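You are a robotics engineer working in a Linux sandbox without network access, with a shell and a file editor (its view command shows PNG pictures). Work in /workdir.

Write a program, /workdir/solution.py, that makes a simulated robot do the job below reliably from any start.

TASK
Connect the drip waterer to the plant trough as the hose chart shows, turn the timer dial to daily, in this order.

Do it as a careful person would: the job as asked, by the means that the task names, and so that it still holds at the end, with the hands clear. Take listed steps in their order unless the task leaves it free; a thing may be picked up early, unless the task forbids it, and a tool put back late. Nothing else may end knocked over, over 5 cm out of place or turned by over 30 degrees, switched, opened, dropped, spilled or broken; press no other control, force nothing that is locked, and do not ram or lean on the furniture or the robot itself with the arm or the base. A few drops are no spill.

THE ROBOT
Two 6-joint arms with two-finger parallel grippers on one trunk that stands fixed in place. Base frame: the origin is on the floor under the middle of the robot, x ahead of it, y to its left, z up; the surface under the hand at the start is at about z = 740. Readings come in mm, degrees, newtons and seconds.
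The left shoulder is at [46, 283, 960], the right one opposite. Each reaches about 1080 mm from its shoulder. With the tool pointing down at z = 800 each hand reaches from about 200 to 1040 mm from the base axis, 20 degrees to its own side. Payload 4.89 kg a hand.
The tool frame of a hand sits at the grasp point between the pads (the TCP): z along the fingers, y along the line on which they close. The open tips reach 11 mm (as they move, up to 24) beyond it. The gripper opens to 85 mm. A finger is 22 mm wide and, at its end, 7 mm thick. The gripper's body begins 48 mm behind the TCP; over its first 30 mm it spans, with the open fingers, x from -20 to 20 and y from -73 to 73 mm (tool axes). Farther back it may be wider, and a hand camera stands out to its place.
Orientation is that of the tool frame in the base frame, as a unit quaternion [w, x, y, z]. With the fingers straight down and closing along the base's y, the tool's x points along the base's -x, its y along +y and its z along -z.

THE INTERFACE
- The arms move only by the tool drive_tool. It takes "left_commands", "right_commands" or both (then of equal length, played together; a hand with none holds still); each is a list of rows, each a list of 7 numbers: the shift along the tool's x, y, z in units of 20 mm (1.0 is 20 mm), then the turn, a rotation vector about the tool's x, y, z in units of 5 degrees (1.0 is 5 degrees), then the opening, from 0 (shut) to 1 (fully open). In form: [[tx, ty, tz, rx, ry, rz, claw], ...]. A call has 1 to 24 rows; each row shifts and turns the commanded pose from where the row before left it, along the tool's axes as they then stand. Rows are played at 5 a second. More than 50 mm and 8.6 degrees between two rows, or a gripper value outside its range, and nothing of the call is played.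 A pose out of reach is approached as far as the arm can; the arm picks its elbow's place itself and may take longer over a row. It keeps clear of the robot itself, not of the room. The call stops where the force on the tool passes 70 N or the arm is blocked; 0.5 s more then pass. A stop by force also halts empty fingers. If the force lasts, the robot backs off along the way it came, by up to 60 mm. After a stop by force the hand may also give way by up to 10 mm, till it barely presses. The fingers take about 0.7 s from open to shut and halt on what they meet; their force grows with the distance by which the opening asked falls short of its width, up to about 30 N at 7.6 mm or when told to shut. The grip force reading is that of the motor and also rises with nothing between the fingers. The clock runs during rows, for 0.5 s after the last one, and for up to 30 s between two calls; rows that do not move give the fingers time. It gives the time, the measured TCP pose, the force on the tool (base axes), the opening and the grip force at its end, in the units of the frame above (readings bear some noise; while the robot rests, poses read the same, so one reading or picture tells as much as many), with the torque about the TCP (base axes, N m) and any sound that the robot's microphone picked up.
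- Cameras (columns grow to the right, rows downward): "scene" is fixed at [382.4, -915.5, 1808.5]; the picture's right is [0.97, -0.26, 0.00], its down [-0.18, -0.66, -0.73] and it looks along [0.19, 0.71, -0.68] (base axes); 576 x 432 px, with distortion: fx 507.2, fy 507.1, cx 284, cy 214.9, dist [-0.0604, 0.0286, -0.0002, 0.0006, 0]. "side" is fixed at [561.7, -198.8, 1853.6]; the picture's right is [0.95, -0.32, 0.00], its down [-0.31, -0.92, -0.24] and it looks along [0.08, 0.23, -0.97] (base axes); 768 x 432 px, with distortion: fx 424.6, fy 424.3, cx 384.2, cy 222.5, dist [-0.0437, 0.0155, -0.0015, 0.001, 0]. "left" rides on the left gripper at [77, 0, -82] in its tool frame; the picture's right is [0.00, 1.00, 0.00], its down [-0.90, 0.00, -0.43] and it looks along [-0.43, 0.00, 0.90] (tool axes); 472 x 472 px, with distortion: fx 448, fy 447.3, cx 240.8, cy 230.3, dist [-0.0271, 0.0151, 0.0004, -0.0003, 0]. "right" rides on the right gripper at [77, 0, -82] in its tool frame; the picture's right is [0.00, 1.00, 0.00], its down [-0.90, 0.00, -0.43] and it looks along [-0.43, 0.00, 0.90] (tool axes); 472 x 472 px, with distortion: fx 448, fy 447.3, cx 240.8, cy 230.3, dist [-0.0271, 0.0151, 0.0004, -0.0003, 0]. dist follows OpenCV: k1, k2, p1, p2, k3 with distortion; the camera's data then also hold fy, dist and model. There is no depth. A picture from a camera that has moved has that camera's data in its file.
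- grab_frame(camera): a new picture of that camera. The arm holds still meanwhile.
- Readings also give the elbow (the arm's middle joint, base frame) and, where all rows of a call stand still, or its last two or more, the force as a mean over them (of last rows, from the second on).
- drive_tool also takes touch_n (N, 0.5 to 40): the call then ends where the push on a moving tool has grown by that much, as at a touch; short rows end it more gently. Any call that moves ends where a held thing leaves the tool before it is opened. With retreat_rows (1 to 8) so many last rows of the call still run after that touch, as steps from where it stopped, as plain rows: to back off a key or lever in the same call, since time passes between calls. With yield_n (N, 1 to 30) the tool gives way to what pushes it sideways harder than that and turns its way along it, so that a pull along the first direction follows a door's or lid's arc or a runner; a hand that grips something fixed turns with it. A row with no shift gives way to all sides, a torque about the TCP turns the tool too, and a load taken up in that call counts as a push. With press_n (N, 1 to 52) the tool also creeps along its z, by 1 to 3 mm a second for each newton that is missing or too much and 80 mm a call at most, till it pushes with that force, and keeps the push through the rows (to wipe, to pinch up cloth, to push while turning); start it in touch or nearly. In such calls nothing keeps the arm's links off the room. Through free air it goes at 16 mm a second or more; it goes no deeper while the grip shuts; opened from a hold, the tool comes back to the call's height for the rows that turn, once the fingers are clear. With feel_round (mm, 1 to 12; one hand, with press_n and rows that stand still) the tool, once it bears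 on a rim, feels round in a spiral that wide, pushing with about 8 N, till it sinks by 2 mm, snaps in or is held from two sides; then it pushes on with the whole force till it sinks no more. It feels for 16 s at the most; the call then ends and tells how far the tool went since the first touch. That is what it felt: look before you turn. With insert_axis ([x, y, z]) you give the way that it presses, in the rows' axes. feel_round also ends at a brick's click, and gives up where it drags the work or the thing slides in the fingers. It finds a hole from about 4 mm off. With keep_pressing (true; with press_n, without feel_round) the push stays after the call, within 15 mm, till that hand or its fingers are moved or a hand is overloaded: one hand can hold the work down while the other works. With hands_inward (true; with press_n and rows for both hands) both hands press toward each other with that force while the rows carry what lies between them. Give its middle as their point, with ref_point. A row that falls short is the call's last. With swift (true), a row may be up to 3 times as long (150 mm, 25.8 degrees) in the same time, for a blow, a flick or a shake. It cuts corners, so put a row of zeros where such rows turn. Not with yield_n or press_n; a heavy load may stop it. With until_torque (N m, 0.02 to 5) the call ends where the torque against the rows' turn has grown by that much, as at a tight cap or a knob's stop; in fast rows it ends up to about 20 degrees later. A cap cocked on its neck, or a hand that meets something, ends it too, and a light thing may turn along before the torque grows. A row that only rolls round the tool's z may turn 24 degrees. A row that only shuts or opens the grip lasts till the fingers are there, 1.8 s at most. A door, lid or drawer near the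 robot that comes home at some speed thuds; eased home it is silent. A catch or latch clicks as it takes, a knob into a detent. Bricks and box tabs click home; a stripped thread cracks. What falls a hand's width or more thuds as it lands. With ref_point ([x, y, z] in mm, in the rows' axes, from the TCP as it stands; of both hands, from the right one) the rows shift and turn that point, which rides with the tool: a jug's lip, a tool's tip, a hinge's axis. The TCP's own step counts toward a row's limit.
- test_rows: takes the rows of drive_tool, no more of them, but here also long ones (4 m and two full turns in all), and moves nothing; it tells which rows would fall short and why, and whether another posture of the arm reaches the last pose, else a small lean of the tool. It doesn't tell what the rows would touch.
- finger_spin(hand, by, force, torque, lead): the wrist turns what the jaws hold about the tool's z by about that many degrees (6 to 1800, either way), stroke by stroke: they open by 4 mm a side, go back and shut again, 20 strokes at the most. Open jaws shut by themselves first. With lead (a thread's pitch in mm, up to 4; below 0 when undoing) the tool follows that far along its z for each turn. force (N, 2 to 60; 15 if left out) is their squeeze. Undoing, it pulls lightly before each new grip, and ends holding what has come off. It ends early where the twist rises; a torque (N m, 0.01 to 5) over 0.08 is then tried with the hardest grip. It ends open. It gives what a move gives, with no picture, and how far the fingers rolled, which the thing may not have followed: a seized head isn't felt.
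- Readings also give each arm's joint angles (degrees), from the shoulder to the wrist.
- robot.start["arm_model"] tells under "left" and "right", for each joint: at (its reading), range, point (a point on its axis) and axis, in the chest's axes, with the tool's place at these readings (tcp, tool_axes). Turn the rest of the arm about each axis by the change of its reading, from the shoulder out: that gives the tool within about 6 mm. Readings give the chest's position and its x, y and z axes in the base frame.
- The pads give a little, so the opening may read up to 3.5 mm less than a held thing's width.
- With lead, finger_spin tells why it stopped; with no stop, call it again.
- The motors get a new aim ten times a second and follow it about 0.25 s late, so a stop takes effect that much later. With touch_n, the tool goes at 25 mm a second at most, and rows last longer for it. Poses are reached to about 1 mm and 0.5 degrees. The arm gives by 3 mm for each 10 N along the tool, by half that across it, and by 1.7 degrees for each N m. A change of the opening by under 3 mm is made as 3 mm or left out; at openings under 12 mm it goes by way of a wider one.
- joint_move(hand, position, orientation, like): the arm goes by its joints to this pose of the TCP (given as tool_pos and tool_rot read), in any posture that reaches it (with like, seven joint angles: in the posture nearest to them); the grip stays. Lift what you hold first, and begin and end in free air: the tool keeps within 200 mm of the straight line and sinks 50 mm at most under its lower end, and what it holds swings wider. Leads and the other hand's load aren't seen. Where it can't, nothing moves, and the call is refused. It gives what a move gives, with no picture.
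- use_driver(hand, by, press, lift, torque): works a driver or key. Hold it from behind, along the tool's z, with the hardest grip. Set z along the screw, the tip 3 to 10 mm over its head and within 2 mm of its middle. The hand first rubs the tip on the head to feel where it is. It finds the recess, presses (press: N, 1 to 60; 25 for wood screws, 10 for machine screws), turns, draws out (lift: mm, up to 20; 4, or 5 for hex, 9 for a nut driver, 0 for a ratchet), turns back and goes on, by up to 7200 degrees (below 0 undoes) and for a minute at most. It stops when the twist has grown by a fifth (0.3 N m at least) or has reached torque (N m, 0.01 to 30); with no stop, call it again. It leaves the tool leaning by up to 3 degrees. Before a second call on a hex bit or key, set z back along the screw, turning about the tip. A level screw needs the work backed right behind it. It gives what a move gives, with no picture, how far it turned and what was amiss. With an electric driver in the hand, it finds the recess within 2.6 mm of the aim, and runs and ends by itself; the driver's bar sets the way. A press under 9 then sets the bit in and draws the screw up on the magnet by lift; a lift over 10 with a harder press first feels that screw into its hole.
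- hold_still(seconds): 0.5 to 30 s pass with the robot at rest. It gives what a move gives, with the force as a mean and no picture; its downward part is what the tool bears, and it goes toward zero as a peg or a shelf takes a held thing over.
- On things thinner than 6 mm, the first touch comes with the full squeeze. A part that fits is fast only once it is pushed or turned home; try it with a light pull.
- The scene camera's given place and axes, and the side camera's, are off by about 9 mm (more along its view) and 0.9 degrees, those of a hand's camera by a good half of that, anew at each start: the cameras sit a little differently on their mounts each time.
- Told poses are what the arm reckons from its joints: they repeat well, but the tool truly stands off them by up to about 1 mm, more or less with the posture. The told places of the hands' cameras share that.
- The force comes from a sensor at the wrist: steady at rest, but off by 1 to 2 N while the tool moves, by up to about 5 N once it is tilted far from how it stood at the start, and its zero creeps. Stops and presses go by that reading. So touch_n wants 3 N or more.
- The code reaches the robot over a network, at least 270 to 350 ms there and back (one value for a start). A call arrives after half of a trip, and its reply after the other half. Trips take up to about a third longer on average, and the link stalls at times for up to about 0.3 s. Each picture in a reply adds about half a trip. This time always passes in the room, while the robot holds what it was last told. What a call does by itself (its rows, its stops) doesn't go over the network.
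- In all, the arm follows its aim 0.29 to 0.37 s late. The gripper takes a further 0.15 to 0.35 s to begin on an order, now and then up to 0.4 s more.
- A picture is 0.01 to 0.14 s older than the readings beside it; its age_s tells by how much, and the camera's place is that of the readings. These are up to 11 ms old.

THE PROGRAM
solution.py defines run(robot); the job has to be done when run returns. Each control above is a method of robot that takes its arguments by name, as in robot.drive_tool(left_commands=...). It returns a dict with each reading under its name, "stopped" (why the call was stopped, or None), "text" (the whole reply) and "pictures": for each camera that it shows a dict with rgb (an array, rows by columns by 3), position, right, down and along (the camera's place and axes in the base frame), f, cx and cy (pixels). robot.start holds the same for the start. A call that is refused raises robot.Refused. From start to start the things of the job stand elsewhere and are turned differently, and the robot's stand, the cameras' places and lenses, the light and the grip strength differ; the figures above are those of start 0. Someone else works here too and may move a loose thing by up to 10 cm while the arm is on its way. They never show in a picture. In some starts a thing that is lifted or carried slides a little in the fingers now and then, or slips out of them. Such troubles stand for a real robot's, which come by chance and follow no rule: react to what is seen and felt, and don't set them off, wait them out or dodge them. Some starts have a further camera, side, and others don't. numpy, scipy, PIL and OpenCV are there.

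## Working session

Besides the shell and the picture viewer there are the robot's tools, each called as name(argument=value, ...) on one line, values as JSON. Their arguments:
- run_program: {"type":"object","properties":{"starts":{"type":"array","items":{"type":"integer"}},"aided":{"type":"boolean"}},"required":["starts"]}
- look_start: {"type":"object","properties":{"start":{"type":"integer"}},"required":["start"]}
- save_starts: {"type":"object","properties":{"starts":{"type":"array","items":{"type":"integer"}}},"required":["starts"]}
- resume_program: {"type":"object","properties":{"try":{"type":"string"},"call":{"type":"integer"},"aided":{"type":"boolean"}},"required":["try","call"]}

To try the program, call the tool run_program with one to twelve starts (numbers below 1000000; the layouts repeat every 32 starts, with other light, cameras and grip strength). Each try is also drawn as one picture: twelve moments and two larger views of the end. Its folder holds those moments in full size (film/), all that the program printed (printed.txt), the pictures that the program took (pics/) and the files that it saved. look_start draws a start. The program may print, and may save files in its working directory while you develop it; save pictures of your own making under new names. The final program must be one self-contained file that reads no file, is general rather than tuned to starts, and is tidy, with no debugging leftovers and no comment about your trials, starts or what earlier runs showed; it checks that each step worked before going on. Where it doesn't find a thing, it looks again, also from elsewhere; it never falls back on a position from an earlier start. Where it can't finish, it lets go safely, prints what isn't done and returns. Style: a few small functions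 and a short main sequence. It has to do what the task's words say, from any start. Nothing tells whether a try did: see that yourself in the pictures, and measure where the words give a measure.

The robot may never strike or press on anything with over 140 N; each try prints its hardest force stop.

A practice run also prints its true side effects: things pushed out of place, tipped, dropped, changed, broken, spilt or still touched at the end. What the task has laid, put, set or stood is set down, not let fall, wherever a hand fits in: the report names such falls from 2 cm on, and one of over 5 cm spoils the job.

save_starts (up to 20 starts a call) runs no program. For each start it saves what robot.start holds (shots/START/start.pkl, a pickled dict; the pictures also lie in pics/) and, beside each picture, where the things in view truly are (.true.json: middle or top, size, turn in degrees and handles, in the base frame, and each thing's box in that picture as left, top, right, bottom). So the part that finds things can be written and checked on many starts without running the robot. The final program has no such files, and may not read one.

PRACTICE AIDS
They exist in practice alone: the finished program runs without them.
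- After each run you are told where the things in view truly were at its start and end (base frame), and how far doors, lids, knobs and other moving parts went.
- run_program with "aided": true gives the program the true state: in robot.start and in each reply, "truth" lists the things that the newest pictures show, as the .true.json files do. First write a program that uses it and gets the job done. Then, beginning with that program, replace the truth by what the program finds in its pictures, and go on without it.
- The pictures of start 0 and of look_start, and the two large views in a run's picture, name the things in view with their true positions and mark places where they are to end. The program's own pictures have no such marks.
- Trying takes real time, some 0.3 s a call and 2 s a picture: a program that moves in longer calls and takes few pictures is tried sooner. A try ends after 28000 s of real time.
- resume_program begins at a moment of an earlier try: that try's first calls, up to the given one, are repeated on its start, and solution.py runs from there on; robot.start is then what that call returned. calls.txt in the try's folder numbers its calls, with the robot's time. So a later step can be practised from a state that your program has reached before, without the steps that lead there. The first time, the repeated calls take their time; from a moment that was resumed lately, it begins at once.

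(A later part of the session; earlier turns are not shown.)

```bash
cd /workdir && sed -n 860,1300p main.py
```

```text
def approaches(device, colour, devices):
    """Poses from which to aim at a port, the plainest first. They lean away where the other device stands close."""
    poses, lacks = [], []
    for roll, tilt, (out, up) in itertools.product((0, 20, 30, 42), (15, 25, 9), ((90, 13), (58, 0))):
        poses.append(shifted(before_port(device, colour, out, tilt, -roll * device.outward), up=up))
        home = shifted(poses[-1], out - 17, up=-up - 3.5)
        beside = clearance(np.linspace(poses[-1], home, 6), [other_than(device, devices)])
        lacks.append(max(12 - beside, 3 * (3 - clearance(home, [device])), 0))
    return [pose for pose, lack in zip(poses, lacks) if lack < min(lacks) + 1][:8]


def plan_plug(hands, hoses, colour, device, devices):
    """The hand, grasp and approach with which this hose's loose end can be plugged in as it lies, or None."""
    end = hoses[colour].end
    if end is None:
        return None
    goals = np.roll(approaches(device, colour, devices), -device.misses[colour], axis=0)
    for hand, goal in itertools.product(hands_for(hands, (end + device.place) / 2), goals):
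        grasp = connector_grasp(end, goal[4], device.place[2])
        room, gap = finger_room(grasp, other_hoses(hoses, colour)), clearance(grasp, devices)
        if hand is hands_for(hands, (end + device.place) / 2)[0] and np.all(goal == approaches(device, colour, devices)[0]): print('   plan', colour, hand.side, grasp.round(), 'room', round(room, 1), 'gap', round(gap, 1))  #D
        path = room > 1 and gap > 8 and hand.strain(grasp) < 450 and low_path(hand, grasp, goal, devices)
        if path:
            clear_for(hand, hands, grasp)
            home = before_port(device, colour, -5.0, *goal[4:])
            if hand.reaches(*hand.way_to(shifted(grasp, 10, up=-5)), *path, home, shifted(home, -40, up=150)):
                print('   PLUG', colour, hand.side, 'goal', device.local(goal[:3]).round(), goal[4:])  #D
                return hand, grasp, goal
    return None


def pick_connector(hand, grasp, colour, devices):
    """Takes a connector after a close look at it; returns how it sits in the fingers."""
    view, mask, others = look_closely(hand, grasp, colour, devices)
    ends = [connector_grasp(end, grasp[4], grasp[3]) for end in find_connectors(view, mask)]
    ends = [end for end in ends if np.hypot(*(end - grasp)[:2]) < 20 and abs(end[3] - grasp[3]) < 25]
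    if not ends or finger_room(ends[0], others) < -1 or clearance(ends[0], devices) < 4:
        raise Trouble(f"the {colour} connector does not lie free where it was seen")
    print('   close look', (ends[0] - grasp).round(1), 'room', round(finger_room(ends[0], others), 1))  #D
    pinch(hand, ends[0], 2 * RADIUS)
    pose = hand.pose()
    return np.array([2.0 + (ends[0] - pose)[:3] @ axes_of(pose[3])[:, 0], 0, BENCH + RADIUS - pose[2], 0])


def draw_out(hands, colour, device, devices):
    """Takes a connector that hangs in its port without having clicked; returns the hand and the seat in it."""
    grasp = shifted(before_port(device, colour, 22.0, *approaches(device, colour, devices)[0][4:]), up=-3.5)
    hand = hands_for(hands, grasp)[0]
    clear_for(hand, hands, grasp)
    hand.opening = NARROW
    hand.go(shifted(grasp, up=25))
    hand.sink(grasp)
    close_on(hand, 2 * RADIUS)
    hand.origin = before_port(device, colour, 130.0, grasp[4], 0.0)
    hand.move(shifted(grasp, -30), stride=4.0)
    return hand, np.array([5.0, 0, 3.5, 0])


def sight_port(hand, colour, device, reach):
    """A picture of the port between the fingers, from a little aside if one of them hides it.

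    The device's place is corrected by it."""
    pose = hand.pose()
    for left in np.copysign(6.0, hand.mount[0]) * np.array([0, 1, -1]):
        if left:
            hand.move(shifted(pose, left=left), stride=4.0, touch_n=7)
        view = hand.look()
        pixel = find_hole(view, device, colour, reach)
        if pixel is not None:
            device.place[:2] += (view.cast(pixel, BENCH + PORT_HEIGHT)[0] - device.port(colour))[:2]
            return view
    raise Trouble(f"the {device.ports[colour]} port is not where it was seen")


def aim(hand, seat, colour, device, roll, gap, pitch=0.0):
    """Looks at the port and the held connector, and brings its nose to this gap before the hole."""
    view = sight_port(hand, colour, device, 9.0 if gap > 10 else 6.0)
    pose = hand.pose()
    seat = held_connector(view, pose, colour, seat)
    tilt = pose[4] - seat[3] + pitch
    if not 6 < tilt < 38 or seat[0] < -2.5:
        raise Trouble(f"the {colour} connector has slid too far in the fingers")
    offset = Rotation.from_euler("y", seat[3] - pitch, degrees=True).apply(seat[:3])
    nose = offset + NOSE_TIP * np.array([np.cos(np.radians(pitch)), 0, np.sin(np.radians(pitch))])
    hand.move(shifted(before_port(device, colour, gap, tilt, roll), *-nose), stride=12.0, swing=4.0)
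    return np.r_[offset[0], 0, offset[2], pitch]


def push_home(hand, seat, colour, device):
    """Pushes the nose into the hole till it clicks; where it jams, draws back and tries another pitch."""
    roll = hand.pose()[5]
    seat = aim(hand, seat, colour, device, roll, 16.0)
    for pitch, force in ((0, 19), (0, 21), (2, 22), (-2, 22), (0, 24)):
        seat = aim(hand, seat, colour, device, roll, 3.0, pitch)
        start = hand.pose()
        hand.drive(hand.rows(steps_along([start, shifted(start, 21)], 1.2, 7.0)), touch_n=force)
        went = (hand.pose() - start)[:3] @ axes_of(start[3])[:, 0]
        print('   PUSH', colour, device.name, pitch, force, 'tilt', start[4:].round(1), 'went', round(went, 1), hand.reading.get('heard'), ((hand.pose() - start)[:3] @ axes_of(start[3])).round(1), hand['wrist_force'])  #D
        if "heard" in hand.reading and went > 11 and hand.holds():
            device.clicked.add(colour)
            hand.grip(NARROW)
            return hand.move(shifted(hand.pose(), -15, up=45), stride=15.0)
        hand.move(shifted(start, -13), stride=4.0)
    raise Trouble(f"the {colour} connector did not click into the {device.name}")


def plug(hand, grasp, goal, colour, device, devices):
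    seat = pick_connector(hand, grasp, colour, devices)
    carry(hand, goal, devices)
    hand.move(goal, stride=5.0, touch_n=9)
    push_home(hand, seat, colour, device)


# ---------------------------------------------------------------- freeing an end that can't be grasped

@dataclass
class Way:
    """A way to take a hose."""
    grasp: np.ndarray
    along: float  # from the hose's end
    skew: float  # of the fingers against the hose
    opening: float
    high: bool = False  # by the upper half of its connector, above a hose that lies beside it
    bundled: bool = False  # together with a hose that lies beside it

    def is_free(self, grasp, others, devices, margin):
        room = finger_room(grasp, others, 9.0 if self.high else self.opening + FINGERS, self.opening * self.bundled)
        return room > margin - 2 and clearance(grasp, devices) > margin + 3

    def cost(self, heading, failed):
        """Low near the hose's end, square to it, and far from the grasps that have failed."""
        again = sum(100 * np.exp(-np.linalg.norm(self.grasp - grasp) / 40)
                    + 60 * np.exp(-np.hypot(*(self.grasp - grasp)[:2]) / 30) for grasp in failed)
        return (self.along + 50 * self.high + 220 * self.bundled + 1.2 * abs(self.skew) + 0.3 * self.grasp[4]
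                + 3 * abs(self.grasp[5]) + 0.05 * abs(self.grasp[3] - heading) + again)


def hose_at(points, near):
    """The middle of the hose nearest to a point, as (x, y, heading)."""
    tree = cKDTree(points)
    middle = points[tree.query(np.r_[near[:2], points[0, 2]])[1]]
    for _ in range(2):
        piece = points[tree.query_ball_point(middle, 12.0)]
        middle = piece.mean(0)
    return np.r_[middle[:2], bearing(np.linalg.svd(piece - middle, full_matrices=False)[2][0])]


def ways_at_connector(end, heading, alone):
    """More ways to take a connector: leaning aside, and by its upper half if it lies alone, without another."""
    grasps = [grasp_pose(end + [0, 0, turn], 0, heading) for turn in (0, 180)]
    leaning = [Way(grasp + [0, 0, 6, 0, 0, roll], 0, 0, 22.0) for grasp in grasps for roll in (20, -20)]
    return leaning + [Way(grasp, 0, 0, 22.0, high=True) for grasp in grasps if alone]


def ways_along(points, end, heading):
    """The ways to take a hose at or near its end."""
    distance, ways = np.hypot(*(points - end)[:, :2].T), []
    for along in [0, *range(40, 400, 12)]:
        ring = points[np.abs(distance - along) < 3]
        if len(ring) < 5:
            continue
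        place = hose_at(points, ring[np.argmin(np.abs(ring - np.median(ring, axis=0)).sum(1))]) if along else end
        width = 2 * (HOSE_RADIUS if along else RADIUS)
        for skew, turn, tilt in itertools.product((0, 25, -25, 45, -45), (0, 180), (0, 25)):
            opening = 22 * abs(np.tan(np.radians(skew))) + width / np.cos(np.radians(skew)) + 10
            ways.append(Way(grasp_pose(place + [0, 0, turn + skew], tilt, heading), along, skew, opening))
        ways += [Way(grasp_pose(place + [0, 0, turn], 0, heading), along, 0, 42.0, bundled=True)
                 for turn in (0, 180) if along]
    return [way for way in ways if way.opening < 45]


def best_shift(hands, way, end, others, device, devices):
    """Where to lay the grasped hose so that its end comes to lie free, within reach and turned to the port."""
    heading, best = bench_heading(devices), (-np.inf, None)
    follows, tangent, deepest = np.exp(-way.along / 220), axes_of(end[2])[:, 0], EDGE - 70 - 30 * way.bundled
    for ahead, aside, turn in itertools.product(range(-160, 177, 16), range(-100, 1, 20), (-30, -15, 0, 15, 30)):
        shift = axes_of(heading) @ [ahead, aside * device.outward, 0]
        laid = displaced(np.r_[way.grasp[:5], 0], shift, turn - way.skew)
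        rigid = shift + (axes_of(turn) - np.eye(3)) @ (end - way.grasp[:3])
        moved = end + np.r_[(follows * rigid + (1 - follows) * (shift @ tangent) * tangent)[:2], follows * turn]
        after = connector_grasp(moved, 15.0, heading)
        farthest = np.array([laid[:3], end + rigid + 40 * axes_of(turn) @ tangent])
        score = (3 * min(finger_room(after, others), 20) + min(finger_room(laid, others), 5)
                 - max(min(hand.strain(after) for hand in hands) - 240, 0)
                 - 2 * max(depth(farthest, devices).max() - deepest, 0)
                 - 0.5 * max(abs(after[3] - heading) - 80, 0) - 0.1 * abs(ahead) - 0.2 * abs(aside) - 0.3 * abs(turn))
        if score + 80 > best[0] and np.hypot(ahead, aside) > 25 and clearance(laid, devices) > 10:
            best = max(best, (score + 2 * min(clearance(after, devices), 40), laid), key=lambda item: item[0])
    return best[1]


def pick_hose(hand, way, colour, devices):
    view, mask, others = look_closely(hand, way.grasp, colour, devices, way.opening)
    points = hose_points(view, mask)
    if len(points) < 100:
        raise Trouble(f"the {colour} hose is not where it was seen")
    place = hose_at(points, way.grasp)
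    seen = np.r_[place[:2], way.grasp[2:]]
    print('   close hose', (seen - way.grasp).round(1), wrap(place[2] + way.skew - seen[3], 0, 180).round(), finger_room(seen, others, way.opening + FINGERS).round(1), clearance(seen, devices).round(1))  #D
    if (np.hypot(*(seen - way.grasp)[:2]) > 15 or abs(wrap(place[2] + way.skew - seen[3], 0, 180)) > 25
            or not way.is_free(seen, others, devices, 0)):
        raise Trouble(f"the {colour} hose does not lie free where it was seen")
    if not way.high:
        return pinch(hand, seen, 2 * HOSE_RADIUS)
    hand.move(shifted(seen, up=22), stride=15.0)
    got = hand.sink(shifted(seen, up=7))
    print('   high: got to', round(got - BENCH, 1))  #D
    return close_on(hand, 2 * RADIUS)


def hangs(hose, device, devices):
    """Whether the hose's loose end was not found and the hose goes on over the bench's edge."""
    beyond = depth(hose.points, devices) > EDGE - 25
    outward = hose.points @ axes_of(bench_heading(devices))[:, 1] * device.outward
    return hose.end is None and beyond.sum() > 60 and outward[beyond].max() > outward.max() - 100


def loose_part(hose, colour, device, devices):
    """The points by which a hose may be taken, and their end."""
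    points, other = hose.points, other_than(device, devices)
    if colour in other.clicked:
        points = points[np.hypot(*(points - other.port(colour))[:, :2].T) > 160]
    if hose.end is None:
        points = points[depth(points, devices) < EDGE - 15 * (device.misses[colour] % 5)]
    if len(points) < 100:
        raise Trouble(f"the {colour} hose was not found")
    if hose.end is not None:
        return points, hose.end
    onward = bench_heading(devices) + (135 if hangs(hose, device, devices) else 90) * device.outward
    end = hose_at(points, points[np.argmax(points @ axes_of(onward)[:, 0])])
    return points, np.r_[end[:2], wrap(end[2], onward, 180.0)]


def swing_in(way, end, device, devices):
    """The path that lifts a hanging hose, as far as a plugged end allows, and turns it along the devices."""
    heading, out = bench_heading(devices), max(depth(way.grasp, devices), 150)
    turn = wrap(heading + 70 * device.outward - wrap(way.grasp[3] - way.skew, end[2], 180.0))
    laid = displaced(way.grasp, (out - 120) * axes_of(heading)[:, 0], turn)
    top = at_height(laid, BENCH + PORT_HEIGHT + np.sqrt(out ** 2 - 120 ** 2))
    return [at_height(way.grasp, CARRY), np.r_[top[:3], way.grasp[3:]], top, at_height(laid, CARRY)]


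def shift_hose(hand, way, path, colour, devices):
    """Takes a hose along the path and sets it down. If it snags, it is to be put only part of the way back."""
    pick_hose(hand, way, colour, devices)
    try:
        hand.move(*path, stride=12.0, swing=5.0, touch_n=7)
    except Trouble:
        hand.origin = (hand.origin + 2 * hand.pose()) / 3
        raise
    set_down(hand)


def free_end(hands, hoses, colour, device, devices):
    """Takes a hose at or near its end and lays that end where it can be grasped for plugging."""
    points, end = loose_part(hoses[colour], colour, device, devices)
    others, heading, failed = other_hoses(hoses, colour), bench_heading(devices), device.failed[colour]
    ways = ways_along(points, end, heading)
    if hoses[colour].end is not None:
        near = sum(hose.end is not None and np.hypot(*(hose.end - end)[:2]) < 36 for hose in hoses.values())
        ways += ways_at_connector(end, heading, near == 1)
    ways = sorted((way for way in ways if abs(way.grasp[3] - heading) < 140), key=lambda way: way.cost(heading, failed))
    for way in itertools.islice((way for way in ways if way.is_free(way.grasp, others, devices, 3)), 50):
        swing = hangs(hoses[colour], device, devices) and swing_in(way, end, device, devices)
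        laid = swing[-1] if swing else best_shift(hands, way, end, others, device, devices)
        if laid is None or clearance(laid, devices) < 10:
            continue
        for hand in hands_for(hands, way.grasp):
            path = hand.strain(way.grasp) < 420 and (swing or low_path(hand, way.grasp, laid, devices))
            if path:
                clear_for(hand, hands, way.grasp)
                if hand.reaches(*hand.way_to(shifted(way.grasp, up=-5)), *path, laid, shifted(laid, up=150)):
                    print('   SHIFT', colour, hand.side, way.grasp.round(), way.along, way.skew, 'high' * way.high, 'bundled' * way.bundled, laid.round(), 'end', end.round(), 'swing' * bool(swing))  #D
                    failed.append(way.grasp)
                    shift_hose(hand, way, path, colour, devices)
                    return failed.clear()
    raise Trouble(f"the {colour} hose can't be taken anywhere")


# ---------------------------------------------------------------- the job

def urgency(hose, colour, device, devices):
    """Low for the hose that should go in first; under 55, the others have to wait for it.

    Plugged hoses bulge toward the bench's edge and push others that way, so what lies far out goes first.
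    Else a hose's first end goes early if it lies close before the ports, where plugged hoses would cover it."""
    if hangs(hose, device, devices):
        return -600.0
    if abs(approaches(device, colour, devices)[0][5]) > 25:  # the leaning hand needs the next port empty
        return -500.0
    if hose.end is None:
        return 300.0
    if depth(hose.end, devices) > EDGE - 35:
        return -depth(hose.end, devices)
    if colour in other_than(device, devices).clicked:
        outer = np.abs(device.local(hose.points)[:, 1] * device.outward - 60) < 60
        return -depth(hose.points[outer] if outer.any() else hose.end, devices).mean()
    local = device.local(np.r_[hose.end[:2], BENCH])[:2]
    half = max(PORTS[name] for name in device.ports.values()) + 40
    return max(box_distance(local, [(-150, 0), (-half, half)]), 0) - local[0] / 3


def next_step(hands, hoses, device, devices):
    """The hose to work on next, and the plan for plugging it in if there is one."""
    ranks = {colour: urgency(hoses[colour], colour, device, devices) for colour in set(CHART) - device.clicked}
    overdue = {colour: max(device.tries[colour] - 5, device.misses[colour] - 3, 0) for colour in ranks}
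    waiting = sorted(ranks, key=lambda colour: ranks[colour] + 60 * overdue[colour])
    print('   order', {c: round(ranks[c]) for c in waiting})  #D
    for colour in waiting:
        plan = device.misses[colour] % 4 < 2 and plan_plug(hands, hoses, colour, device, devices)
        if plan:
            return colour, plan
        if ranks[colour] < 55 and not overdue[colour]:
            break
    return waiting[0], None


def connect_next(hands, hoses, device, devices):
    """Plugs in one loose end, or else lays one where it can be grasped."""
    for colour in set(CHART) - device.clicked:
        if hoses[colour].in_port:
            return push_home(*draw_out(hands, colour, device, devices), colour, device)
    colour, plan = next_step(hands, hoses, device, devices)
    device.tries[colour] += 1
    device.misses[colour] += 1
    if plan:
        plug(*plan, colour, device, devices)
    else:
        free_end(hands, hoses, colour, device, devices)
    device.misses[colour] = 0


def connect(hands, device, devices):
    """Looks at a device's ports and, unless all three hoses are in, takes the next step; true if they are."""
    print('SURVEY', device.name, device.clicked, max(h.reading['clock'] for h in hands))  #D
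    hoses = survey(hands, device, devices)
    if len(device.clicked) == len(CHART):
        return True
    connect_next(hands, hoses, device, devices)
    return False


def set_dial(hands, waterer, devices, wanted=90.0):
    """Looks at the dial and, unless its mark points to DAILY, turns it there by its bar; true if it does."""
    view = look_down(hands, waterer.world(DIAL + [-45, -20, 0]), waterer.place[2], -15.0, 400.0)
    relocate(hands, view, waterer, devices)
    top, setting = dial_setting(view, waterer)
    if abs(setting - wanted) < 6:
        return True
    for hand, turn in itertools.product(hands_for(hands, top), (90, -90)):
        grasp = pose_at(top - 11 * UP, waterer.place[2] + turn - setting)
        turned = displaced(grasp, np.zeros(2), setting - wanted)
        clear_for(hand, hands, top)
        if hand.reaches(*hand.way_to(grasp), turned, shifted(turned, up=50)):
            hand.opening = NARROW + 5
            hand.go(grasp)
            close_on(hand, 10.0)
            hand.move(turned, swing=5.0)
            print('   turned', hand['wrist_force'], hand['ft_torque'])  #D
            hand.grip(NARROW + 5)
            set_down(hand)
            return False
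    raise Trouble("the dial is out of reach")


def repeat(times, step, hands, device, devices):
    """Repeats a step till it finds its work done, letting go after any trouble; returns how often it had to act."""
    for count in range(times):
        try:
            if step(hands, device, devices):
                return count
        except (*MISHAPS, hands[0].robot.Refused) as trouble:
            print(f"Trying again: {trouble}.")
            let_go(hands, devices)
    raise Trouble(f"the work on the {device.name} did not come off")


def run(robot):
    np.set_printoptions(precision=2, suppress=True, linewidth=200)  #D
    hands = [Hand(robot, "left"), Hand(robot, "right")]
    devices = waterer, trough = make_devices()
    undone = "the hoses are not connected and the timer is not set"
    try:
        find_devices(robot, hands, devices)
        for hand in hands:
            prepare(hand, hands, devices)
        for turn, device in enumerate(devices * 3):
            if repeat(30, connect, hands, device, devices) == 0 and turn > 0:
                break
        undone = "the timer is not at daily"
        repeat(6, set_dial, hands, waterer, devices)
        print("Done: the three hoses are connected and the timer is at daily.")
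    except (*MISHAPS, robot.Refused) as trouble:
        print(f"Not done: {undone}, as {trouble}.")
    let_go(hands, devices)
```

```bash
cd /workdir && cp main.py tools/main_v7.py && python3 tools/dev.py; cat tools/scr.py; cat tools/dev.py; ls runs | tail -20; grep -B12 -A6 "went 20.4" runs/029_start1049/log.txt | cut -c1-220
```

```text
"""dev build whose run first scrambles the hoses"""
import subprocess
subprocess.run(['python3','/workdir/tools/dev.py'])
s=open('/workdir/solution.py').read()
s=s.replace("        for turn, device in enumerate(devices * 3):","        scramble(hands, devices)\n        for turn, device in enumerate(devices * 3):")
s+='''

def scramble(hands, devices):
    global best_shift
    rng = np.random.default_rng(int(abs(hands[0].mount[0]) * 1e6))
    real = best_shift
    def anywhere(hands, way, end, others, device, devices):
        for _ in range(60):
            shift = np.r_[rng.uniform(-100, 100, 2), 0]
            laid = displaced(np.r_[way.grasp[:5], 0], shift, rng.uniform(-45, 45) - way.skew)
            if 40 < np.hypot(*shift[:2]) < 110 and clearance(laid, devices) > 10 and 20 < depth(laid, devices) < EDGE - 60 and depth(end + shift, devices) < EDGE - 50:
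                return laid
    best_shift = anywhere
    for device in devices:
        for colour in rng.permutation(list(CHART))[:2]:
            try:
                dbg('SCRAMBLE', device.name, colour)
                free_end(hands, survey(hands, device, devices), str(colour), device, devices)
            except (*MISHAPS, hands[0].robot.Refused) as trouble:
                dbg('scramble trouble', trouble); let_go(hands, devices)
            device.failed[str(colour)].clear()
    best_shift = real
'''
open('/workdir/solution.py','w').write(s)
"""solution.py with the debug lines going to log.txt"""
src=open('/workdir/main.py').read()
src='\n'.join(l.replace('print(','dbg(') if l.endswith('#D') else l.replace('print(','both(') for l in src.split('\n'))
src+='''

def dbg(*a):
    with open('log.txt', 'a') as f: print(*a, file=f)


def both(*a):
    dbg(*a); print(*a)
'''
open('/workdir/solution.py','w').write(src)
025_start640026
025_start64003
025_start800009
025_start960029
025_start96013
026_start160000
027_start800009
028_start160000
029_start1024
029_start1025
029_start1026
029_start1029
029_start1030
029_start1032
029_start1035
029_start1038
029_start1040
029_start1043
029_start1046
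029_start1049
   connector [503.8  63.   75. ] 1.0 0.93
   order {'red': 210}
   plan red right [503.  60. 743.  75.  15.   0.] room 100.0 gap 92.0
   PLUG red right goal [-90.   0.  51.] [15.  0.]
   connector [503.5  61.1  73.8] 0.79 0.86
   close look [-0.3 -1.9  0.  -1.3  0.   0. ] room 100.0
   pinch: touched -0.4
   held width 14.7
   hole MID 0.99 0.23 [-1.2 -0.4]
   held red expected [2.4 0.  3.6 0. ] seat [ 1.7 -1.4  3.5 -7.9] 0.76 0.26 0.83
   hole MID 0.96 0.07 [0.  0.4]
   held red expected [1.2 0.  3.7 0. ] seat [ 1.4 -1.2  3.9  0.5] 0.81 0.34 0.79
   PUSH red waterer 0 19 tilt [21.2 -0.3] went 20.4 None [20.4  0.4  0.6] [-15.8  -0.4   1.5]
Trying again: the right hand fell short.
SURVEY waterer {'yellow', 'blue'} 605.0
   locate waterer [ 581.2 -232.1    5.1   -2.2] moved [18.8  3.3 -0.1] 1.0 572
   in_port yellow True 0.9
   in_port red True 0.0
   in_port blue True 0.89
```

```bash
cd /workdir && grep -n -v -E "^   (hole|connector|in_port|locate|held) " runs/029_start1025/log.txt | cut -c1-230 | head -120
```

```text
15:CALIB left [  0.14  -3.56   2.06  -0.52   0.29   0.34 572.96 258.28  62.95] was [575.2 264.3  62.6] 12 rms 0.095
28:CALIB right [ -3.76  -5.98  -7.62  -0.12  -0.18   0.34 763.23  49.14  48.28] was [766.5  56.2  48. ] 12 rms 0.105
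29:SCRAMBLE waterer red
37:   SHIFT red right [366. 189. 740. -37.   0.   0.] 40 0   [403. 240. 740. -37.   0.   0.] end [335. 214. 139.] 
38:   close hose [-1.4 -0.6  0.   0.   0.   0. ] 0.0 3.1 95.6
39:   pinch: touched 0.1
41:SCRAMBLE waterer yellow
49:   SHIFT yellow right [405. 354. 740. 129.   0.   0.] 0 0   [306. 307. 740. 136.   0.   0.] end [405. 354. 129.] 
50:   close hose [-0.8 -1.2  0.   0.   0.   0. ] -0.0 59.1 14.3
51:   pinch: touched -0.3
53:SCRAMBLE trough blue
54:       173.9 left [ 204.   720.1 1157.3   63.9   -0.4   -0. ] [-0.3 -0.1 -0.2] ['left hand out of reach, approached as far as the arm can: row 3 (row 3: the arm would meet the other arm; short by 20.0 mm and 4.0 degrees)']
55:scramble trouble the left hand fell short
56:SCRAMBLE trough red
57:       177.8 left [ 205.6  719.4 1157.3   63.3   -0.4   -0. ] [ 0.  -0.4  0.2] ['left hand out of reach, approached as far as the arm can: row 2 (row 2: the arm would meet the other arm; short by 36.0 mm and 7.0 degrees)']
58:scramble trouble the left hand fell short
59:SURVEY waterer set() 180.2
60:       181.9 right [309.  267.7 936.6 129.1   0.    0. ] [ 0.2  0.2 -0.6] ['right hand out of reach, approached as far as the arm can: row 3 (row 3: the arm would meet the other arm; short by 25.0 mm and 4.0 degrees)']
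61:Trying again: row 1 steps farther than a row can; nothing moved.
62:SURVEY waterer set() 184.6
63:       186.1 right [308.9 267.8 936.4 129.1  -0.    0.1] [ 0.2  0.3 -0.5] ['right hand out of reach, approached as far as the arm can: row 2 (row 2: the arm would meet the other arm; short by 39.0 mm and 7.0 degrees)']
64:Trying again: the right hand fell short.
65:SURVEY waterer set() 188.4
66:       189.8 right [308.9 267.8 936.4 129.1  -0.    0.1] [ 0.3  0.2 -0.6] ['right hand out of reach, approached as far as the arm can: row 2 (row 2: the arm would meet the other arm; short by 39.0 mm and 7.0 degrees)']
67:Trying again: the right hand fell short.
68:SURVEY waterer set() 192.3
69:       193.7 right [308.9 267.8 936.4 129.1  -0.    0.1] [ 0.3  0.3 -0.6] ['right hand out of reach, approached as far as the arm can: row 2 (row 2: the arm would meet the other arm; short by 39.0 mm and 7.0 degrees)']
70:Trying again: the right hand fell short.
71:SURVEY waterer set() 196.2
72:       197.7 right [308.9 267.8 936.4 129.1  -0.    0.1] [-0.1  0.3 -0.3] ['right hand out of reach, approached as far as the arm can: row 2 (row 2: the arm would meet the other arm; short by 39.0 mm and 7.0 degrees)']
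73:Trying again: the right hand fell short.
74:SURVEY waterer set() 200.1
75:       201.5 right [308.9 267.8 936.4 129.1  -0.    0.1] [ 0.1  0.2 -0.5] ['right hand out of reach, approached as far as the arm can: row 2 (row 2: the arm would meet the other arm; short by 39.0 mm and 7.0 degrees)']
76:Trying again: the right hand fell short.
77:SURVEY waterer set() 203.9
78:       205.3 right [308.9 267.8 936.4 129.1  -0.    0.1] [ 0.   0.3 -0.1] ['right hand out of reach, approached as far as the arm can: row 2 (row 2: the arm would meet the other arm; short by 39.0 mm and 7.0 degrees)']
79:Trying again: the right hand fell short.
80:SURVEY waterer set() 207.8
81:       209.1 right [308.9 267.8 936.4 129.1  -0.    0.1] [ 0.   0.8 -0.8] ['right hand out of reach, approached as far as the arm can: row 2 (row 2: the arm would meet the other arm; short by 39.0 mm and 7.0 degrees)']
82:Trying again: the right hand fell short.
83:SURVEY waterer set() 211.5
84:       213.0 right [308.9 267.8 936.4 129.1  -0.    0.1] [-0.2  0.4 -0.4] ['right hand out of reach, approached as far as the arm can: row 2 (row 2: the arm would meet the other arm; short by 39.0 mm and 7.0 degrees)']
85:Trying again: the right hand fell short.
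86:SURVEY waterer set() 215.4
87:       216.8 right [308.9 267.8 936.4 129.1  -0.    0.1] [ 0.2  0.6 -0.4] ['right hand out of reach, approached as far as the arm can: row 2 (row 2: the arm would meet the other arm; short by 39.0 mm and 7.0 degrees)']
88:Trying again: the right hand fell short.
89:SURVEY waterer set() 219.3
90:       220.7 right [308.9 267.8 936.4 129.1  -0.    0.1] [ 0.1  0.8 -0.6] ['right hand out of reach, approached as far as the arm can: row 2 (row 2: the arm would meet the other arm; short by 39.0 mm and 7.0 degrees)']
91:Trying again: the right hand fell short.
92:SURVEY waterer set() 223.2
93:       224.7 right [308.9 267.8 936.4 129.1  -0.    0.1] [-0.1  0.6 -0.2] ['right hand out of reach, approached as far as the arm can: row 2 (row 2: the arm would meet the other arm; short by 39.0 mm and 7.0 degrees)']
94:Trying again: the right hand fell short.
95:SURVEY waterer set() 227.1
96:       228.6 right [309.  267.8 936.4 129.1  -0.    0.1] [ 0.3  0.4 -0.4] ['right hand out of reach, approached as far as the arm can: row 2 (row 2: the arm would meet the other arm; short by 39.0 mm and 7.0 degrees)']
97:Trying again: the right hand fell short.
98:SURVEY waterer set() 231.0
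99:       232.4 right [308.9 267.8 936.4 129.1  -0.    0.1] [ 0.6  0.4 -0.5] ['right hand out of reach, approached as far as the arm can: row 2 (row 2: the arm would meet the other arm; short by 39.0 mm and 7.0 degrees)']
100:Trying again: the right hand fell short.
101:SURVEY waterer set() 234.9
102:       236.3 right [308.9 267.8 936.4 129.1  -0.    0.1] [ 0.   0.5 -0.2] ['right hand out of reach, approached as far as the arm can: row 2 (row 2: the arm would meet the other arm; short by 39.0 mm and 7.0 degrees)']
103:Trying again: the right hand fell short.
104:SURVEY waterer set() 238.7
105:       240.2 right [308.9 267.8 936.4 129.1  -0.    0.1] [ 0.1  0.3 -0.4] ['right hand out of reach, approached as far as the arm can: row 2 (row 2: the arm would meet the other arm; short by 39.0 mm and 7.0 degrees)']
106:Trying again: the right hand fell short.
107:SURVEY waterer set() 242.5
108:       243.9 right [308.9 267.8 936.4 129.1  -0.    0.1] [ 0.1  0.6 -0.5] ['right hand out of reach, approached as far as the arm can: row 2 (row 2: the arm would meet the other arm; short by 39.0 mm and 7.0 degrees)']
109:Trying again: the right hand fell short.
110:SURVEY waterer set() 246.4
111:       247.8 right [308.9 267.8 936.4 129.1  -0.    0.1] [ 0.   0.7 -0.3] ['right hand out of reach, approached as far as the arm can: row 2 (row 2: the arm would meet the other arm; short by 39.0 mm and 7.0 degrees)']
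112:Trying again: the right hand fell short.
113:SURVEY waterer set() 250.2
114:       251.6 right [308.9 267.8 936.4 129.1  -0.    0.1] [ 0.1  0.8 -0.5] ['right hand out of reach, approached as far as the arm can: row 2 (row 2: the arm would meet the other arm; short by 39.0 mm and 7.0 degrees)']
115:Trying again: the right hand fell short.
116:SURVEY waterer set() 254.1
117:       255.4 right [308.9 267.8 936.4 129.1  -0.    0.1] [ 0.1  0.6 -0.4] ['right hand out of reach, approached as far as the arm can: row 2 (row 2: the arm would meet the other arm; short by 39.0 mm and 7.0 degrees)']
118:Trying again: the right hand fell short.
119:SURVEY waterer set() 257.9
120:       259.4 right [308.9 267.8 936.4 129.1  -0.    0.1] [-0.1  0.6  0. ] ['right hand out of reach, approached as far as the arm can: row 2 (row 2: the arm would meet the other arm; short by 39.0 mm and 7.0 degrees)']
121:Trying again: the right hand fell short.
122:SURVEY waterer set() 261.9
123:       263.3 right [308.9 267.8 936.4 129.1  -0.    0.1] [ 0.2  0.6 -0.3] ['right hand out of reach, approached as far as the arm can: row 2 (row 2: the arm would meet the other arm; short by 39.0 mm and 7.0 degrees)']
124:Trying again: the right hand fell short.
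125:SURVEY waterer set() 265.8
126:       267.1 right [308.9 267.8 936.4 129.1  -0.    0.1] [ 0.2  0.7 -0.4] ['right hand out of reach, approached as far as the arm can: row 2 (row 2: the arm would meet the other arm; short by 39.0 mm and 7.0 degrees)']
127:Trying again: the right hand fell short.
128:SURVEY waterer set() 269.6
129:       271.0 right [308.9 267.8 936.4 129.1  -0.    0.1] [ 0.3  0.6 -0.5] ['right hand out of reach, approached as far as the arm can: row 2 (row 2: the arm would meet the other arm; short by 39.0 mm and 7.0 degrees)']
130:Trying again: the right hand fell short.
131:SURVEY waterer set() 273.4
132:       274.9 right [308.9 267.8 936.4 129.1  -0.    0.1] [ 0.   0.7 -0.2] ['right hand out of reach, approached as far as the arm can: row 2 (row 2: the arm would meet the other arm; short by 39.0 mm and 7.0 degrees)']
133:Trying again: the right hand fell short.
134:SURVEY waterer set() 277.2
135:       278.6 right [308.9 267.8 936.4 129.1  -0.    0.1] [ 0.1  0.6 -0.3] ['right hand out of reach, approached as far as the arm can: row 2 (row 2: the arm would meet the other arm; short by 39.0 mm and 7.0 degrees)']
136:Trying again: the right hand fell short.
137:SURVEY waterer set() 281.0
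138:       282.5 right [308.9 267.8 936.4 129.1  -0.    0.1] [0.1 0.8 0. ] ['right hand out of reach, approached as far as the arm can: row 2 (row 2: the arm would meet the other arm; short by 39.0 mm and 7.0 degrees)']
139:Trying again: the right hand fell short.
140:SURVEY waterer set() 284.9
141:       286.3 right [308.9 267.8 936.4 129.1  -0.    0.1] [ 0.3  1.  -0.5] ['right hand out of reach, approached as far as the arm can: row 2 (row 2: the arm would meet the other arm; short by 39.0 mm and 7.0 degrees)']
142:Trying again: the right hand fell short.
143:SURVEY waterer set() 288.7
144:       290.1 right [308.9 267.8 936.4 129.1  -0.    0.1] [ 0.1  0.5 -0.4] ['right hand out of reach, approached as far as the arm can: row 2 (row 2: the arm would meet the other arm; short by 39.0 mm and 7.0 degrees)']
145:Trying again: the right hand fell short.
146:SURVEY waterer set() 292.5
147:       293.9 right [308.9 267.8 936.4 129.1  -0.    0.1] [ 0.1  0.7 -0.3] ['right hand out of reach, approached as far as the arm can: row 2 (row 2: the arm would meet the other arm; short by 39.0 mm and 7.0 degrees)']
148:Trying again: the right hand fell short.
149:Not done: the hoses are not connected and the timer is not set, as the work on the waterer did not come off.
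```

```bash
cd /workdir && grep -n -E "PUSH|PLUG|SHIFT|Trying|SURVEY|CALIB|moved \[ *-?[0-9]{2}|held red|hole MID" runs/029_start1049/log.txt | cut -c1-200 | sed -n 1,110p
```

```text
4:   hole MID 0.98 0.19 [ -8.4 -13.2]
7:   hole MID 0.99 0.2 [-8.  -7.6]
10:   hole MID 0.98 0.2 [ -7.6 -12.8]
13:   hole MID 0.99 0.21 [-6.4 -7.6]
15:CALIB left [   0.3     4.65   -1.5     0.4    -0.57    0.23  562.63 -233.95    5.01] was [ 561.8 -230.1    5.4] 12 rms 0.105
28:CALIB right [  -0.4     2.46   -7.98    0.1     0.54   -0.2   509.67 -509.8    -1.19] was [ 507.6 -506.2   -1. ] 12 rms 0.17
37:   SHIFT red left [430. -78. 740. -98.   0.   0.] 0 0   [429. -36. 740. -59.   0.   0.] end [430. -78.  82.] 
49:   SHIFT blue right [ 481. -202.  740.  -92.    0.    0.] 40 0   [ 469. -156.  740.  -93.    0.    0.] end [ 480. -162.   87.] 
61:   SHIFT yellow right [ 395. -525.  740.   90.    0.    0.] 64 0  bundled [ 408. -440.  740.   91.    0.    0.] end [ 388. -588.  -99.] 
73:   SHIFT blue right [ 487. -689.  745.   93.   25.    0.] 0 0   [ 437. -602.  745.   65.   25.    0.] end [ 487. -689.  -87.] 
77:SURVEY waterer set() 235.6
91:   SHIFT blue right [469. -40. 740. -87.   0.   0.] 0 0 high  [ 406.  -28.  740. -117.    0.    0.] end [469. -40.  93.] 
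95:SURVEY waterer set() 283.3
108:   PLUG blue right goal [-90. -58.  50.] [ 15. -20.]
117:   PUSH blue waterer 0 19 tilt [ 14.1 -20.1] went 15.0 snap [15.   0.7 -0.2] [-1.   0.1  1.8]
118:SURVEY waterer {'blue'} 344.9
131:   SHIFT yellow left [468.  23. 740.  78.   0.   0.] 40 0  bundled [499.  16. 740.  63.   0.   0.] end [478.  62.  76.] 
135:SURVEY waterer {'blue'} 400.3
150:   SHIFT yellow right [477. -62. 740.  75.   0.   0.] 124 0   [540. -74. 740.  75.   0.   0.] end [527.  52.  60.] 
154:SURVEY waterer {'blue'} 448.9
166:   PLUG yellow right goal [-90.  62.  51.] [15.  0.]
175:   PUSH yellow waterer 0 19 tilt [14.3  0.1] went 14.3 snap [14.3 -0.2  0.5] [0.5 0.9 1.3]
176:SURVEY waterer {'yellow', 'blue'} 510.7
184:   PLUG red right goal [-90.   0.  51.] [15.  0.]
189:   hole MID 0.99 0.23 [-1.2 -0.4]
190:   held red expected [2.4 0.  3.6 0. ] seat [ 1.7 -1.4  3.5 -7.9] 0.76 0.26 0.83
191:   hole MID 0.96 0.07 [0.  0.4]
192:   held red expected [1.2 0.  3.7 0. ] seat [ 1.4 -1.2  3.9  0.5] 0.81 0.34 0.79
193:   PUSH red waterer 0 19 tilt [21.2 -0.3] went 20.4 None [20.4  0.4  0.6] [-15.8  -0.4   1.5]
194:Trying again: the right hand fell short.
195:SURVEY waterer {'yellow', 'blue'} 605.0
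196:   locate waterer [ 581.2 -232.1    5.1   -2.2] moved [18.8  3.3 -0.1] 1.0 572
202:   PLUG red right goal [-58.   0.  38.] [15.  0.]
207:   hole MID 0.98 0.3 [-0.8 -0.4]
208:   held red expected [1.8 0.  3.7 0. ] seat [ 1.7 -1.3  3.7 -5.5] 0.8 0.27 0.82
209:   hole MID 0.96 0.19 [0.  0.4]
210:   held red expected [1.3 0.  3.8 0. ] seat [ 1.8 -1.   3.8  0.1] 0.76 0.31 0.83
211:   PUSH red waterer 0 19 tilt [19.9 -0.1] went 17.8 None [17.8  0.5  0.2] [-18.9  -1.5   3.3]
212:Trying again: the right hand fell short.
213:SURVEY waterer {'yellow', 'blue'} 698.1
214:   locate waterer [ 597.5 -230.3    4.8   -2. ] moved [16.2  3.  -0.3] 1.0 554
221:   SHIFT red left [509.  62. 740.  67.   0.   0.] 0 0   [478.  71. 740.  67.   0.   0.] end [509.  62.  67.] 
225:SURVEY waterer {'yellow', 'blue'} 749.3
234:   PLUG red right goal [-90.   0.  51.] [15.  0.]
239:Trying again: the grasp missed.
240:SURVEY waterer {'yellow', 'blue'} 788.2
248:   PLUG red right goal [-58.   0.  38.] [15.  0.]
253:Trying again: the grasp missed.
254:SURVEY waterer {'yellow', 'blue'} 827.7
262:   SHIFT red left [479.  73. 740.  68.   0.   0.] 0 0   [510.  64. 740.  68.   0.   0.] end [479.  73.  68.] 
266:SURVEY waterer {'yellow', 'blue'} 881.6
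275:   PLUG red right goal [-90.   0.  51.] [15.  0.]
280:Trying again: the grasp missed.
281:SURVEY waterer {'yellow', 'blue'} 921.0
289:   PLUG red right goal [-58.   0.  38.] [15.  0.]
294:Trying again: the grasp missed.
295:SURVEY waterer {'yellow', 'blue'} 960.3
303:   SHIFT red left [512.  69. 740.  64.   0.   0.] 0 0   [481.  79. 740.  64.   0.   0.] end [512.  69.  64.] 
307:SURVEY waterer {'yellow', 'blue'} 1014.4
316:   PLUG red right goal [-90.   0.  51.] [15.  0.]
318:Trying again: the red connector does not lie free where it was seen.
319:SURVEY waterer {'yellow', 'blue'} 1043.2
327:   PLUG red right goal [-58.  -0.  38.] [15.  0.]
329:Trying again: the red connector does not lie free where it was seen.
330:SURVEY waterer {'yellow', 'blue'} 1071.8
339:   SHIFT red left [481.  82. 740.  65.   0.   0.] 0 0   [511.  73. 740.  65.   0.   0.] end [481.  82.  65.] 
343:SURVEY waterer {'yellow', 'blue'} 1126.0
352:   PLUG red right goal [-90.   0.  51.] [15.  0.]
357:Trying again: the grasp missed.
358:SURVEY waterer {'yellow', 'blue'} 1165.6
366:   PLUG red right goal [-58.   0.  38.] [15.  0.]
371:Trying again: the grasp missed.
372:SURVEY waterer {'yellow', 'blue'} 1204.3
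380:   SHIFT red left [511.  79. 740.  61.   0.   0.] 0 0   [541.  69. 740.  61.   0.   0.] end [511.  79.  61.] 
384:SURVEY waterer {'yellow', 'blue'} 1257.8
392:   PLUG red right goal [-90.  -0.  51.] [15.  0.]
397:Trying again: the grasp missed.
398:SURVEY waterer {'yellow', 'blue'} 1297.5
406:   PLUG red right goal [-58.  -0.  38.] [15.  0.]
411:Trying again: the grasp missed.
412:SURVEY waterer {'yellow', 'blue'} 1335.9
420:   SHIFT red left [543.  75. 740.  57.   0.   0.] 0 0   [512.  84. 740.  57.   0.   0.] end [543.  75.  57.] 
424:SURVEY waterer {'yellow', 'blue'} 1389.5
432:   PLUG red right goal [-90.  -0.  51.] [15.  0.]
434:Trying again: the red connector does not lie free where it was seen.
435:SURVEY waterer {'yellow', 'blue'} 1418.2
442:   PLUG red right goal [-58.   0.  38.] [15.  0.]
444:Trying again: the red connector does not lie free where it was seen.
445:SURVEY waterer {'yellow', 'blue'} 1446.1
452:   SHIFT red left [512.  85. 740.  59.   0.   0.] 0 0   [542.  76. 740.  59.   0.   0.] end [512.  85.  59.] 
456:SURVEY waterer {'yellow', 'blue'} 1499.5
464:   PLUG red right goal [-90.  -0.  51.] [15.  0.]
466:Trying again: the red connector does not lie free where it was seen.
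467:SURVEY waterer {'yellow', 'blue'} 1528.2
474:   PLUG red right goal [-58.  -0.  38.] [15.  0.]
476:Trying again: the red connector does not lie free where it was seen.
477:SURVEY waterer {'yellow', 'blue'} 1555.9
485:   SHIFT red left [542.  80. 740.  55.   0.   0.] 0 0   [512.  89. 740.  55.   0.   0.] end [542.  80.  55.] 
489:SURVEY waterer {'yellow', 'blue'} 1609.1
497:   PLUG red right goal [-90.  -0.  51.] [15.  0.]
499:Trying again: the red connector does not lie free where it was seen.
```

```bash
cd /workdir && cat tools/list.py; cat tools/mont.py; python3 tools/list.py runs/029_start1049 | sed -n 1,200p | tr '\n' ';' | cut -c1-2500; echo; grep -n -E "^ *[0-9]+" runs/029_start1049/calls.txt | awk '$0 ~ /(5[6-9][0-9]|60[0-9])\.[0-9]/' | cut -c1-200 | head -40
```

```text
import sys,glob,json,numpy as np
for f in sorted(glob.glob(sys.argv[1]+'/pics/*.json')):
    if 'true' in f: continue
    p=json.load(open(f)); print(f.split('/')[-1][:-5],int(p['position'][2]-740),end=' | ')
import sys, cv2, numpy as np
def mont(files,out,cols=3,scale=1.0,label=True):
    ims=[cv2.imread(f) for f in files]
    ims=[cv2.resize(i,None,fx=scale,fy=scale,interpolation=cv2.INTER_CUBIC if scale>1 else cv2.INTER_AREA) for i in ims]
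    h=max(i.shape[0] for i in ims); w=max(i.shape[1] for i in ims)
    rows=(len(ims)+cols-1)//cols
    M=np.zeros((rows*h,cols*w,3),np.uint8)
    for k,i in enumerate(ims):
        if label: cv2.putText(i,'/'.join(files[k].split('/')[-3:]).replace('pics/','').replace('.png',''),(3,12),0,0.4,(255,0,255),1)
        M[k//cols*h:k//cols*h+i.shape[0],k%cols*w:k%cols*w+i.shape[1]]=i
    cv2.imwrite(out,M)
if __name__=='__main__':
    mont(sys.argv[4:],sys.argv[1],int(sys.argv[2]),float(sys.argv[3]))
000_left 555 | 000_right 487 | 000_scene 1043 | 000_side 1127 | 005_right 459 | 008_right 457 | 014_left 354 | 017_left 267 | 021_left 267 | 026_left 154 | 031_right 357 | 035_right 265 | 038_right 266 | 044_right 151 | 047_right 458 | 055_left 181 | 071_right 457 | 076_right 180 | 090_right 456 | 095_right 179 | 109_right 458 | 114_right 141 | 127_right 458 | 131_right 459 | 137_right 178 | 148_right 458 | 152_right 458 | 157_right 158 | 167_right 127 | 169_right 109 | 178_right 459 | 181_right 458 | 187_left 181 | 200_right 456 | 204_right 458 | 208_right 179 | 220_right 458 | 223_right 459 | 229_right 158 | 238_right 131 | 240_right 114 | 249_right 458 | 252_right 457 | 257_right 158 | 266_right 131 | 268_right 101 | 282_right 457 | 286_right 459 | 291_right 158 | 300_right 118 | 302_right 105 | 316_right 459 | 319_right 458 | 324_left 181 | 337_right 458 | 340_right 459 | 346_right 159 | 357_right 458 | 360_right 459 | 365_right 158 | 377_right 459 | 380_right 457 | 385_left 181 | 398_right 457 | 401_right 458 | 406_right 158 | 418_right 458 | 421_right 459 | 426_right 157 | 438_right 459 | 441_right 459 | 446_left 181 | 459_right 457 | 462_right 458 | 467_right 157 | 473_right 458 | 476_right 458 | 482_right 158 | 488_right 458 | 491_right 458 | 496_left 181 | 509_right 458 |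 512_right 458 | 517_right 159 | 528_right 458 | 531_right 458 | 537_right 158 | 548_right 459 | 551_right 458 | 556_left 181 | 569_right 456 | 572_right 459 | 577_right 159 | 588_right 458 | 591_right 458 | 597_right 158 | 608_right 458 | 611_right 457 | 616_left 182 | 629_right 459 | 632_right 458 | 637_right 159 | 643_right 457 | 646_right 458 | 651_right 158 | 657_right 458 | 660_right 458 | 666_left 180 | 678_right 456 | 681_right 458 | 686_right 158 | 692_right 459 | 695_right 459 | 701_right 159 | 707_right 457 | 710_right 458 | 715_left 181 | 727_right 457 | 730_right 459 | 736_right 158 | 

222:222 560.5 s drive_tool
223:223 561.7 s drive_tool
224:224 562.1 s grab_frame
225:225 565.3 s drive_tool
226:226 565.6 s grab_frame
227:227 568.3 s drive_tool
228:228 572.9 s drive_tool
229:229 575.7 s drive_tool
230:230 576.9 s drive_tool
231:231 586.1 s drive_tool
232:232 595.6 s drive_tool
233:233 600.6 s drive_tool
234:234 602.4 s drive_tool
235:235 605.0 s drive_tool
236:236 607.4 s drive_tool
237:237 607.7 s test_rows
645:645 1562.8 s drive_tool
646:646 1563.1 s grab_frame
647:647 1563.7 s test_rows
648:648 1567.7 s drive_tool
649:649 1568.0 s grab_frame
650:650 1573.2 s drive_tool
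651:651 1573.5 s test_rows
652:652 1577.7 s drive_tool
653:653 1583.2 s drive_tool
654:654 1583.5 s grab_frame
655:655 1585.5 s drive_tool
656:656 1588.9 s drive_tool
657:657 1592.3 s drive_tool
658:658 1594.1 s drive_tool
659:659 1599.9 s drive_tool
660:660 1604.7 s drive_tool
661:661 1606.5 s drive_tool
662:662 1609.1 s drive_tool
```

```bash
cd /workdir && P=runs/029_start1049/pics; python3 tools/mont.py view/a.png 3 1.0 $P/249_right.png $P/252_right.png $P/257_right.png $P/266_right.png $P/268_right.png $P/282_right.png; sed -n 255,280p runs/029_start1049/calls.txt | cut -c1-200 | tr '\n' ';'
```

```text
255 658.4 s grab_frame;256 661.1 s drive_tool;257 661.5 s grab_frame;258 664.1 s drive_tool;259 668.8 s drive_tool;260 671.4 s drive_tool;261 672.6 s drive_tool;262 680.8 s drive_tool;263 688.9 s drive_tool;264 693.7 s drive_tool;265 695.5 s drive_tool;266 698.1 s drive_tool;267 700.5 s drive_tool;268 700.8 s test_rows;269 706.0 s drive_tool;270 706.3 s grab_frame;271 706.9 s test_rows;272 710.9 s drive_tool;273 711.2 s grab_frame;274 716.3 s drive_tool;275 716.6 s test_rows;276 721.0 s drive_tool;277 726.5 s drive_tool;278 726.8 s grab_frame;279 728.8 s drive_tool;280 732.0 s drive_tool;
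```

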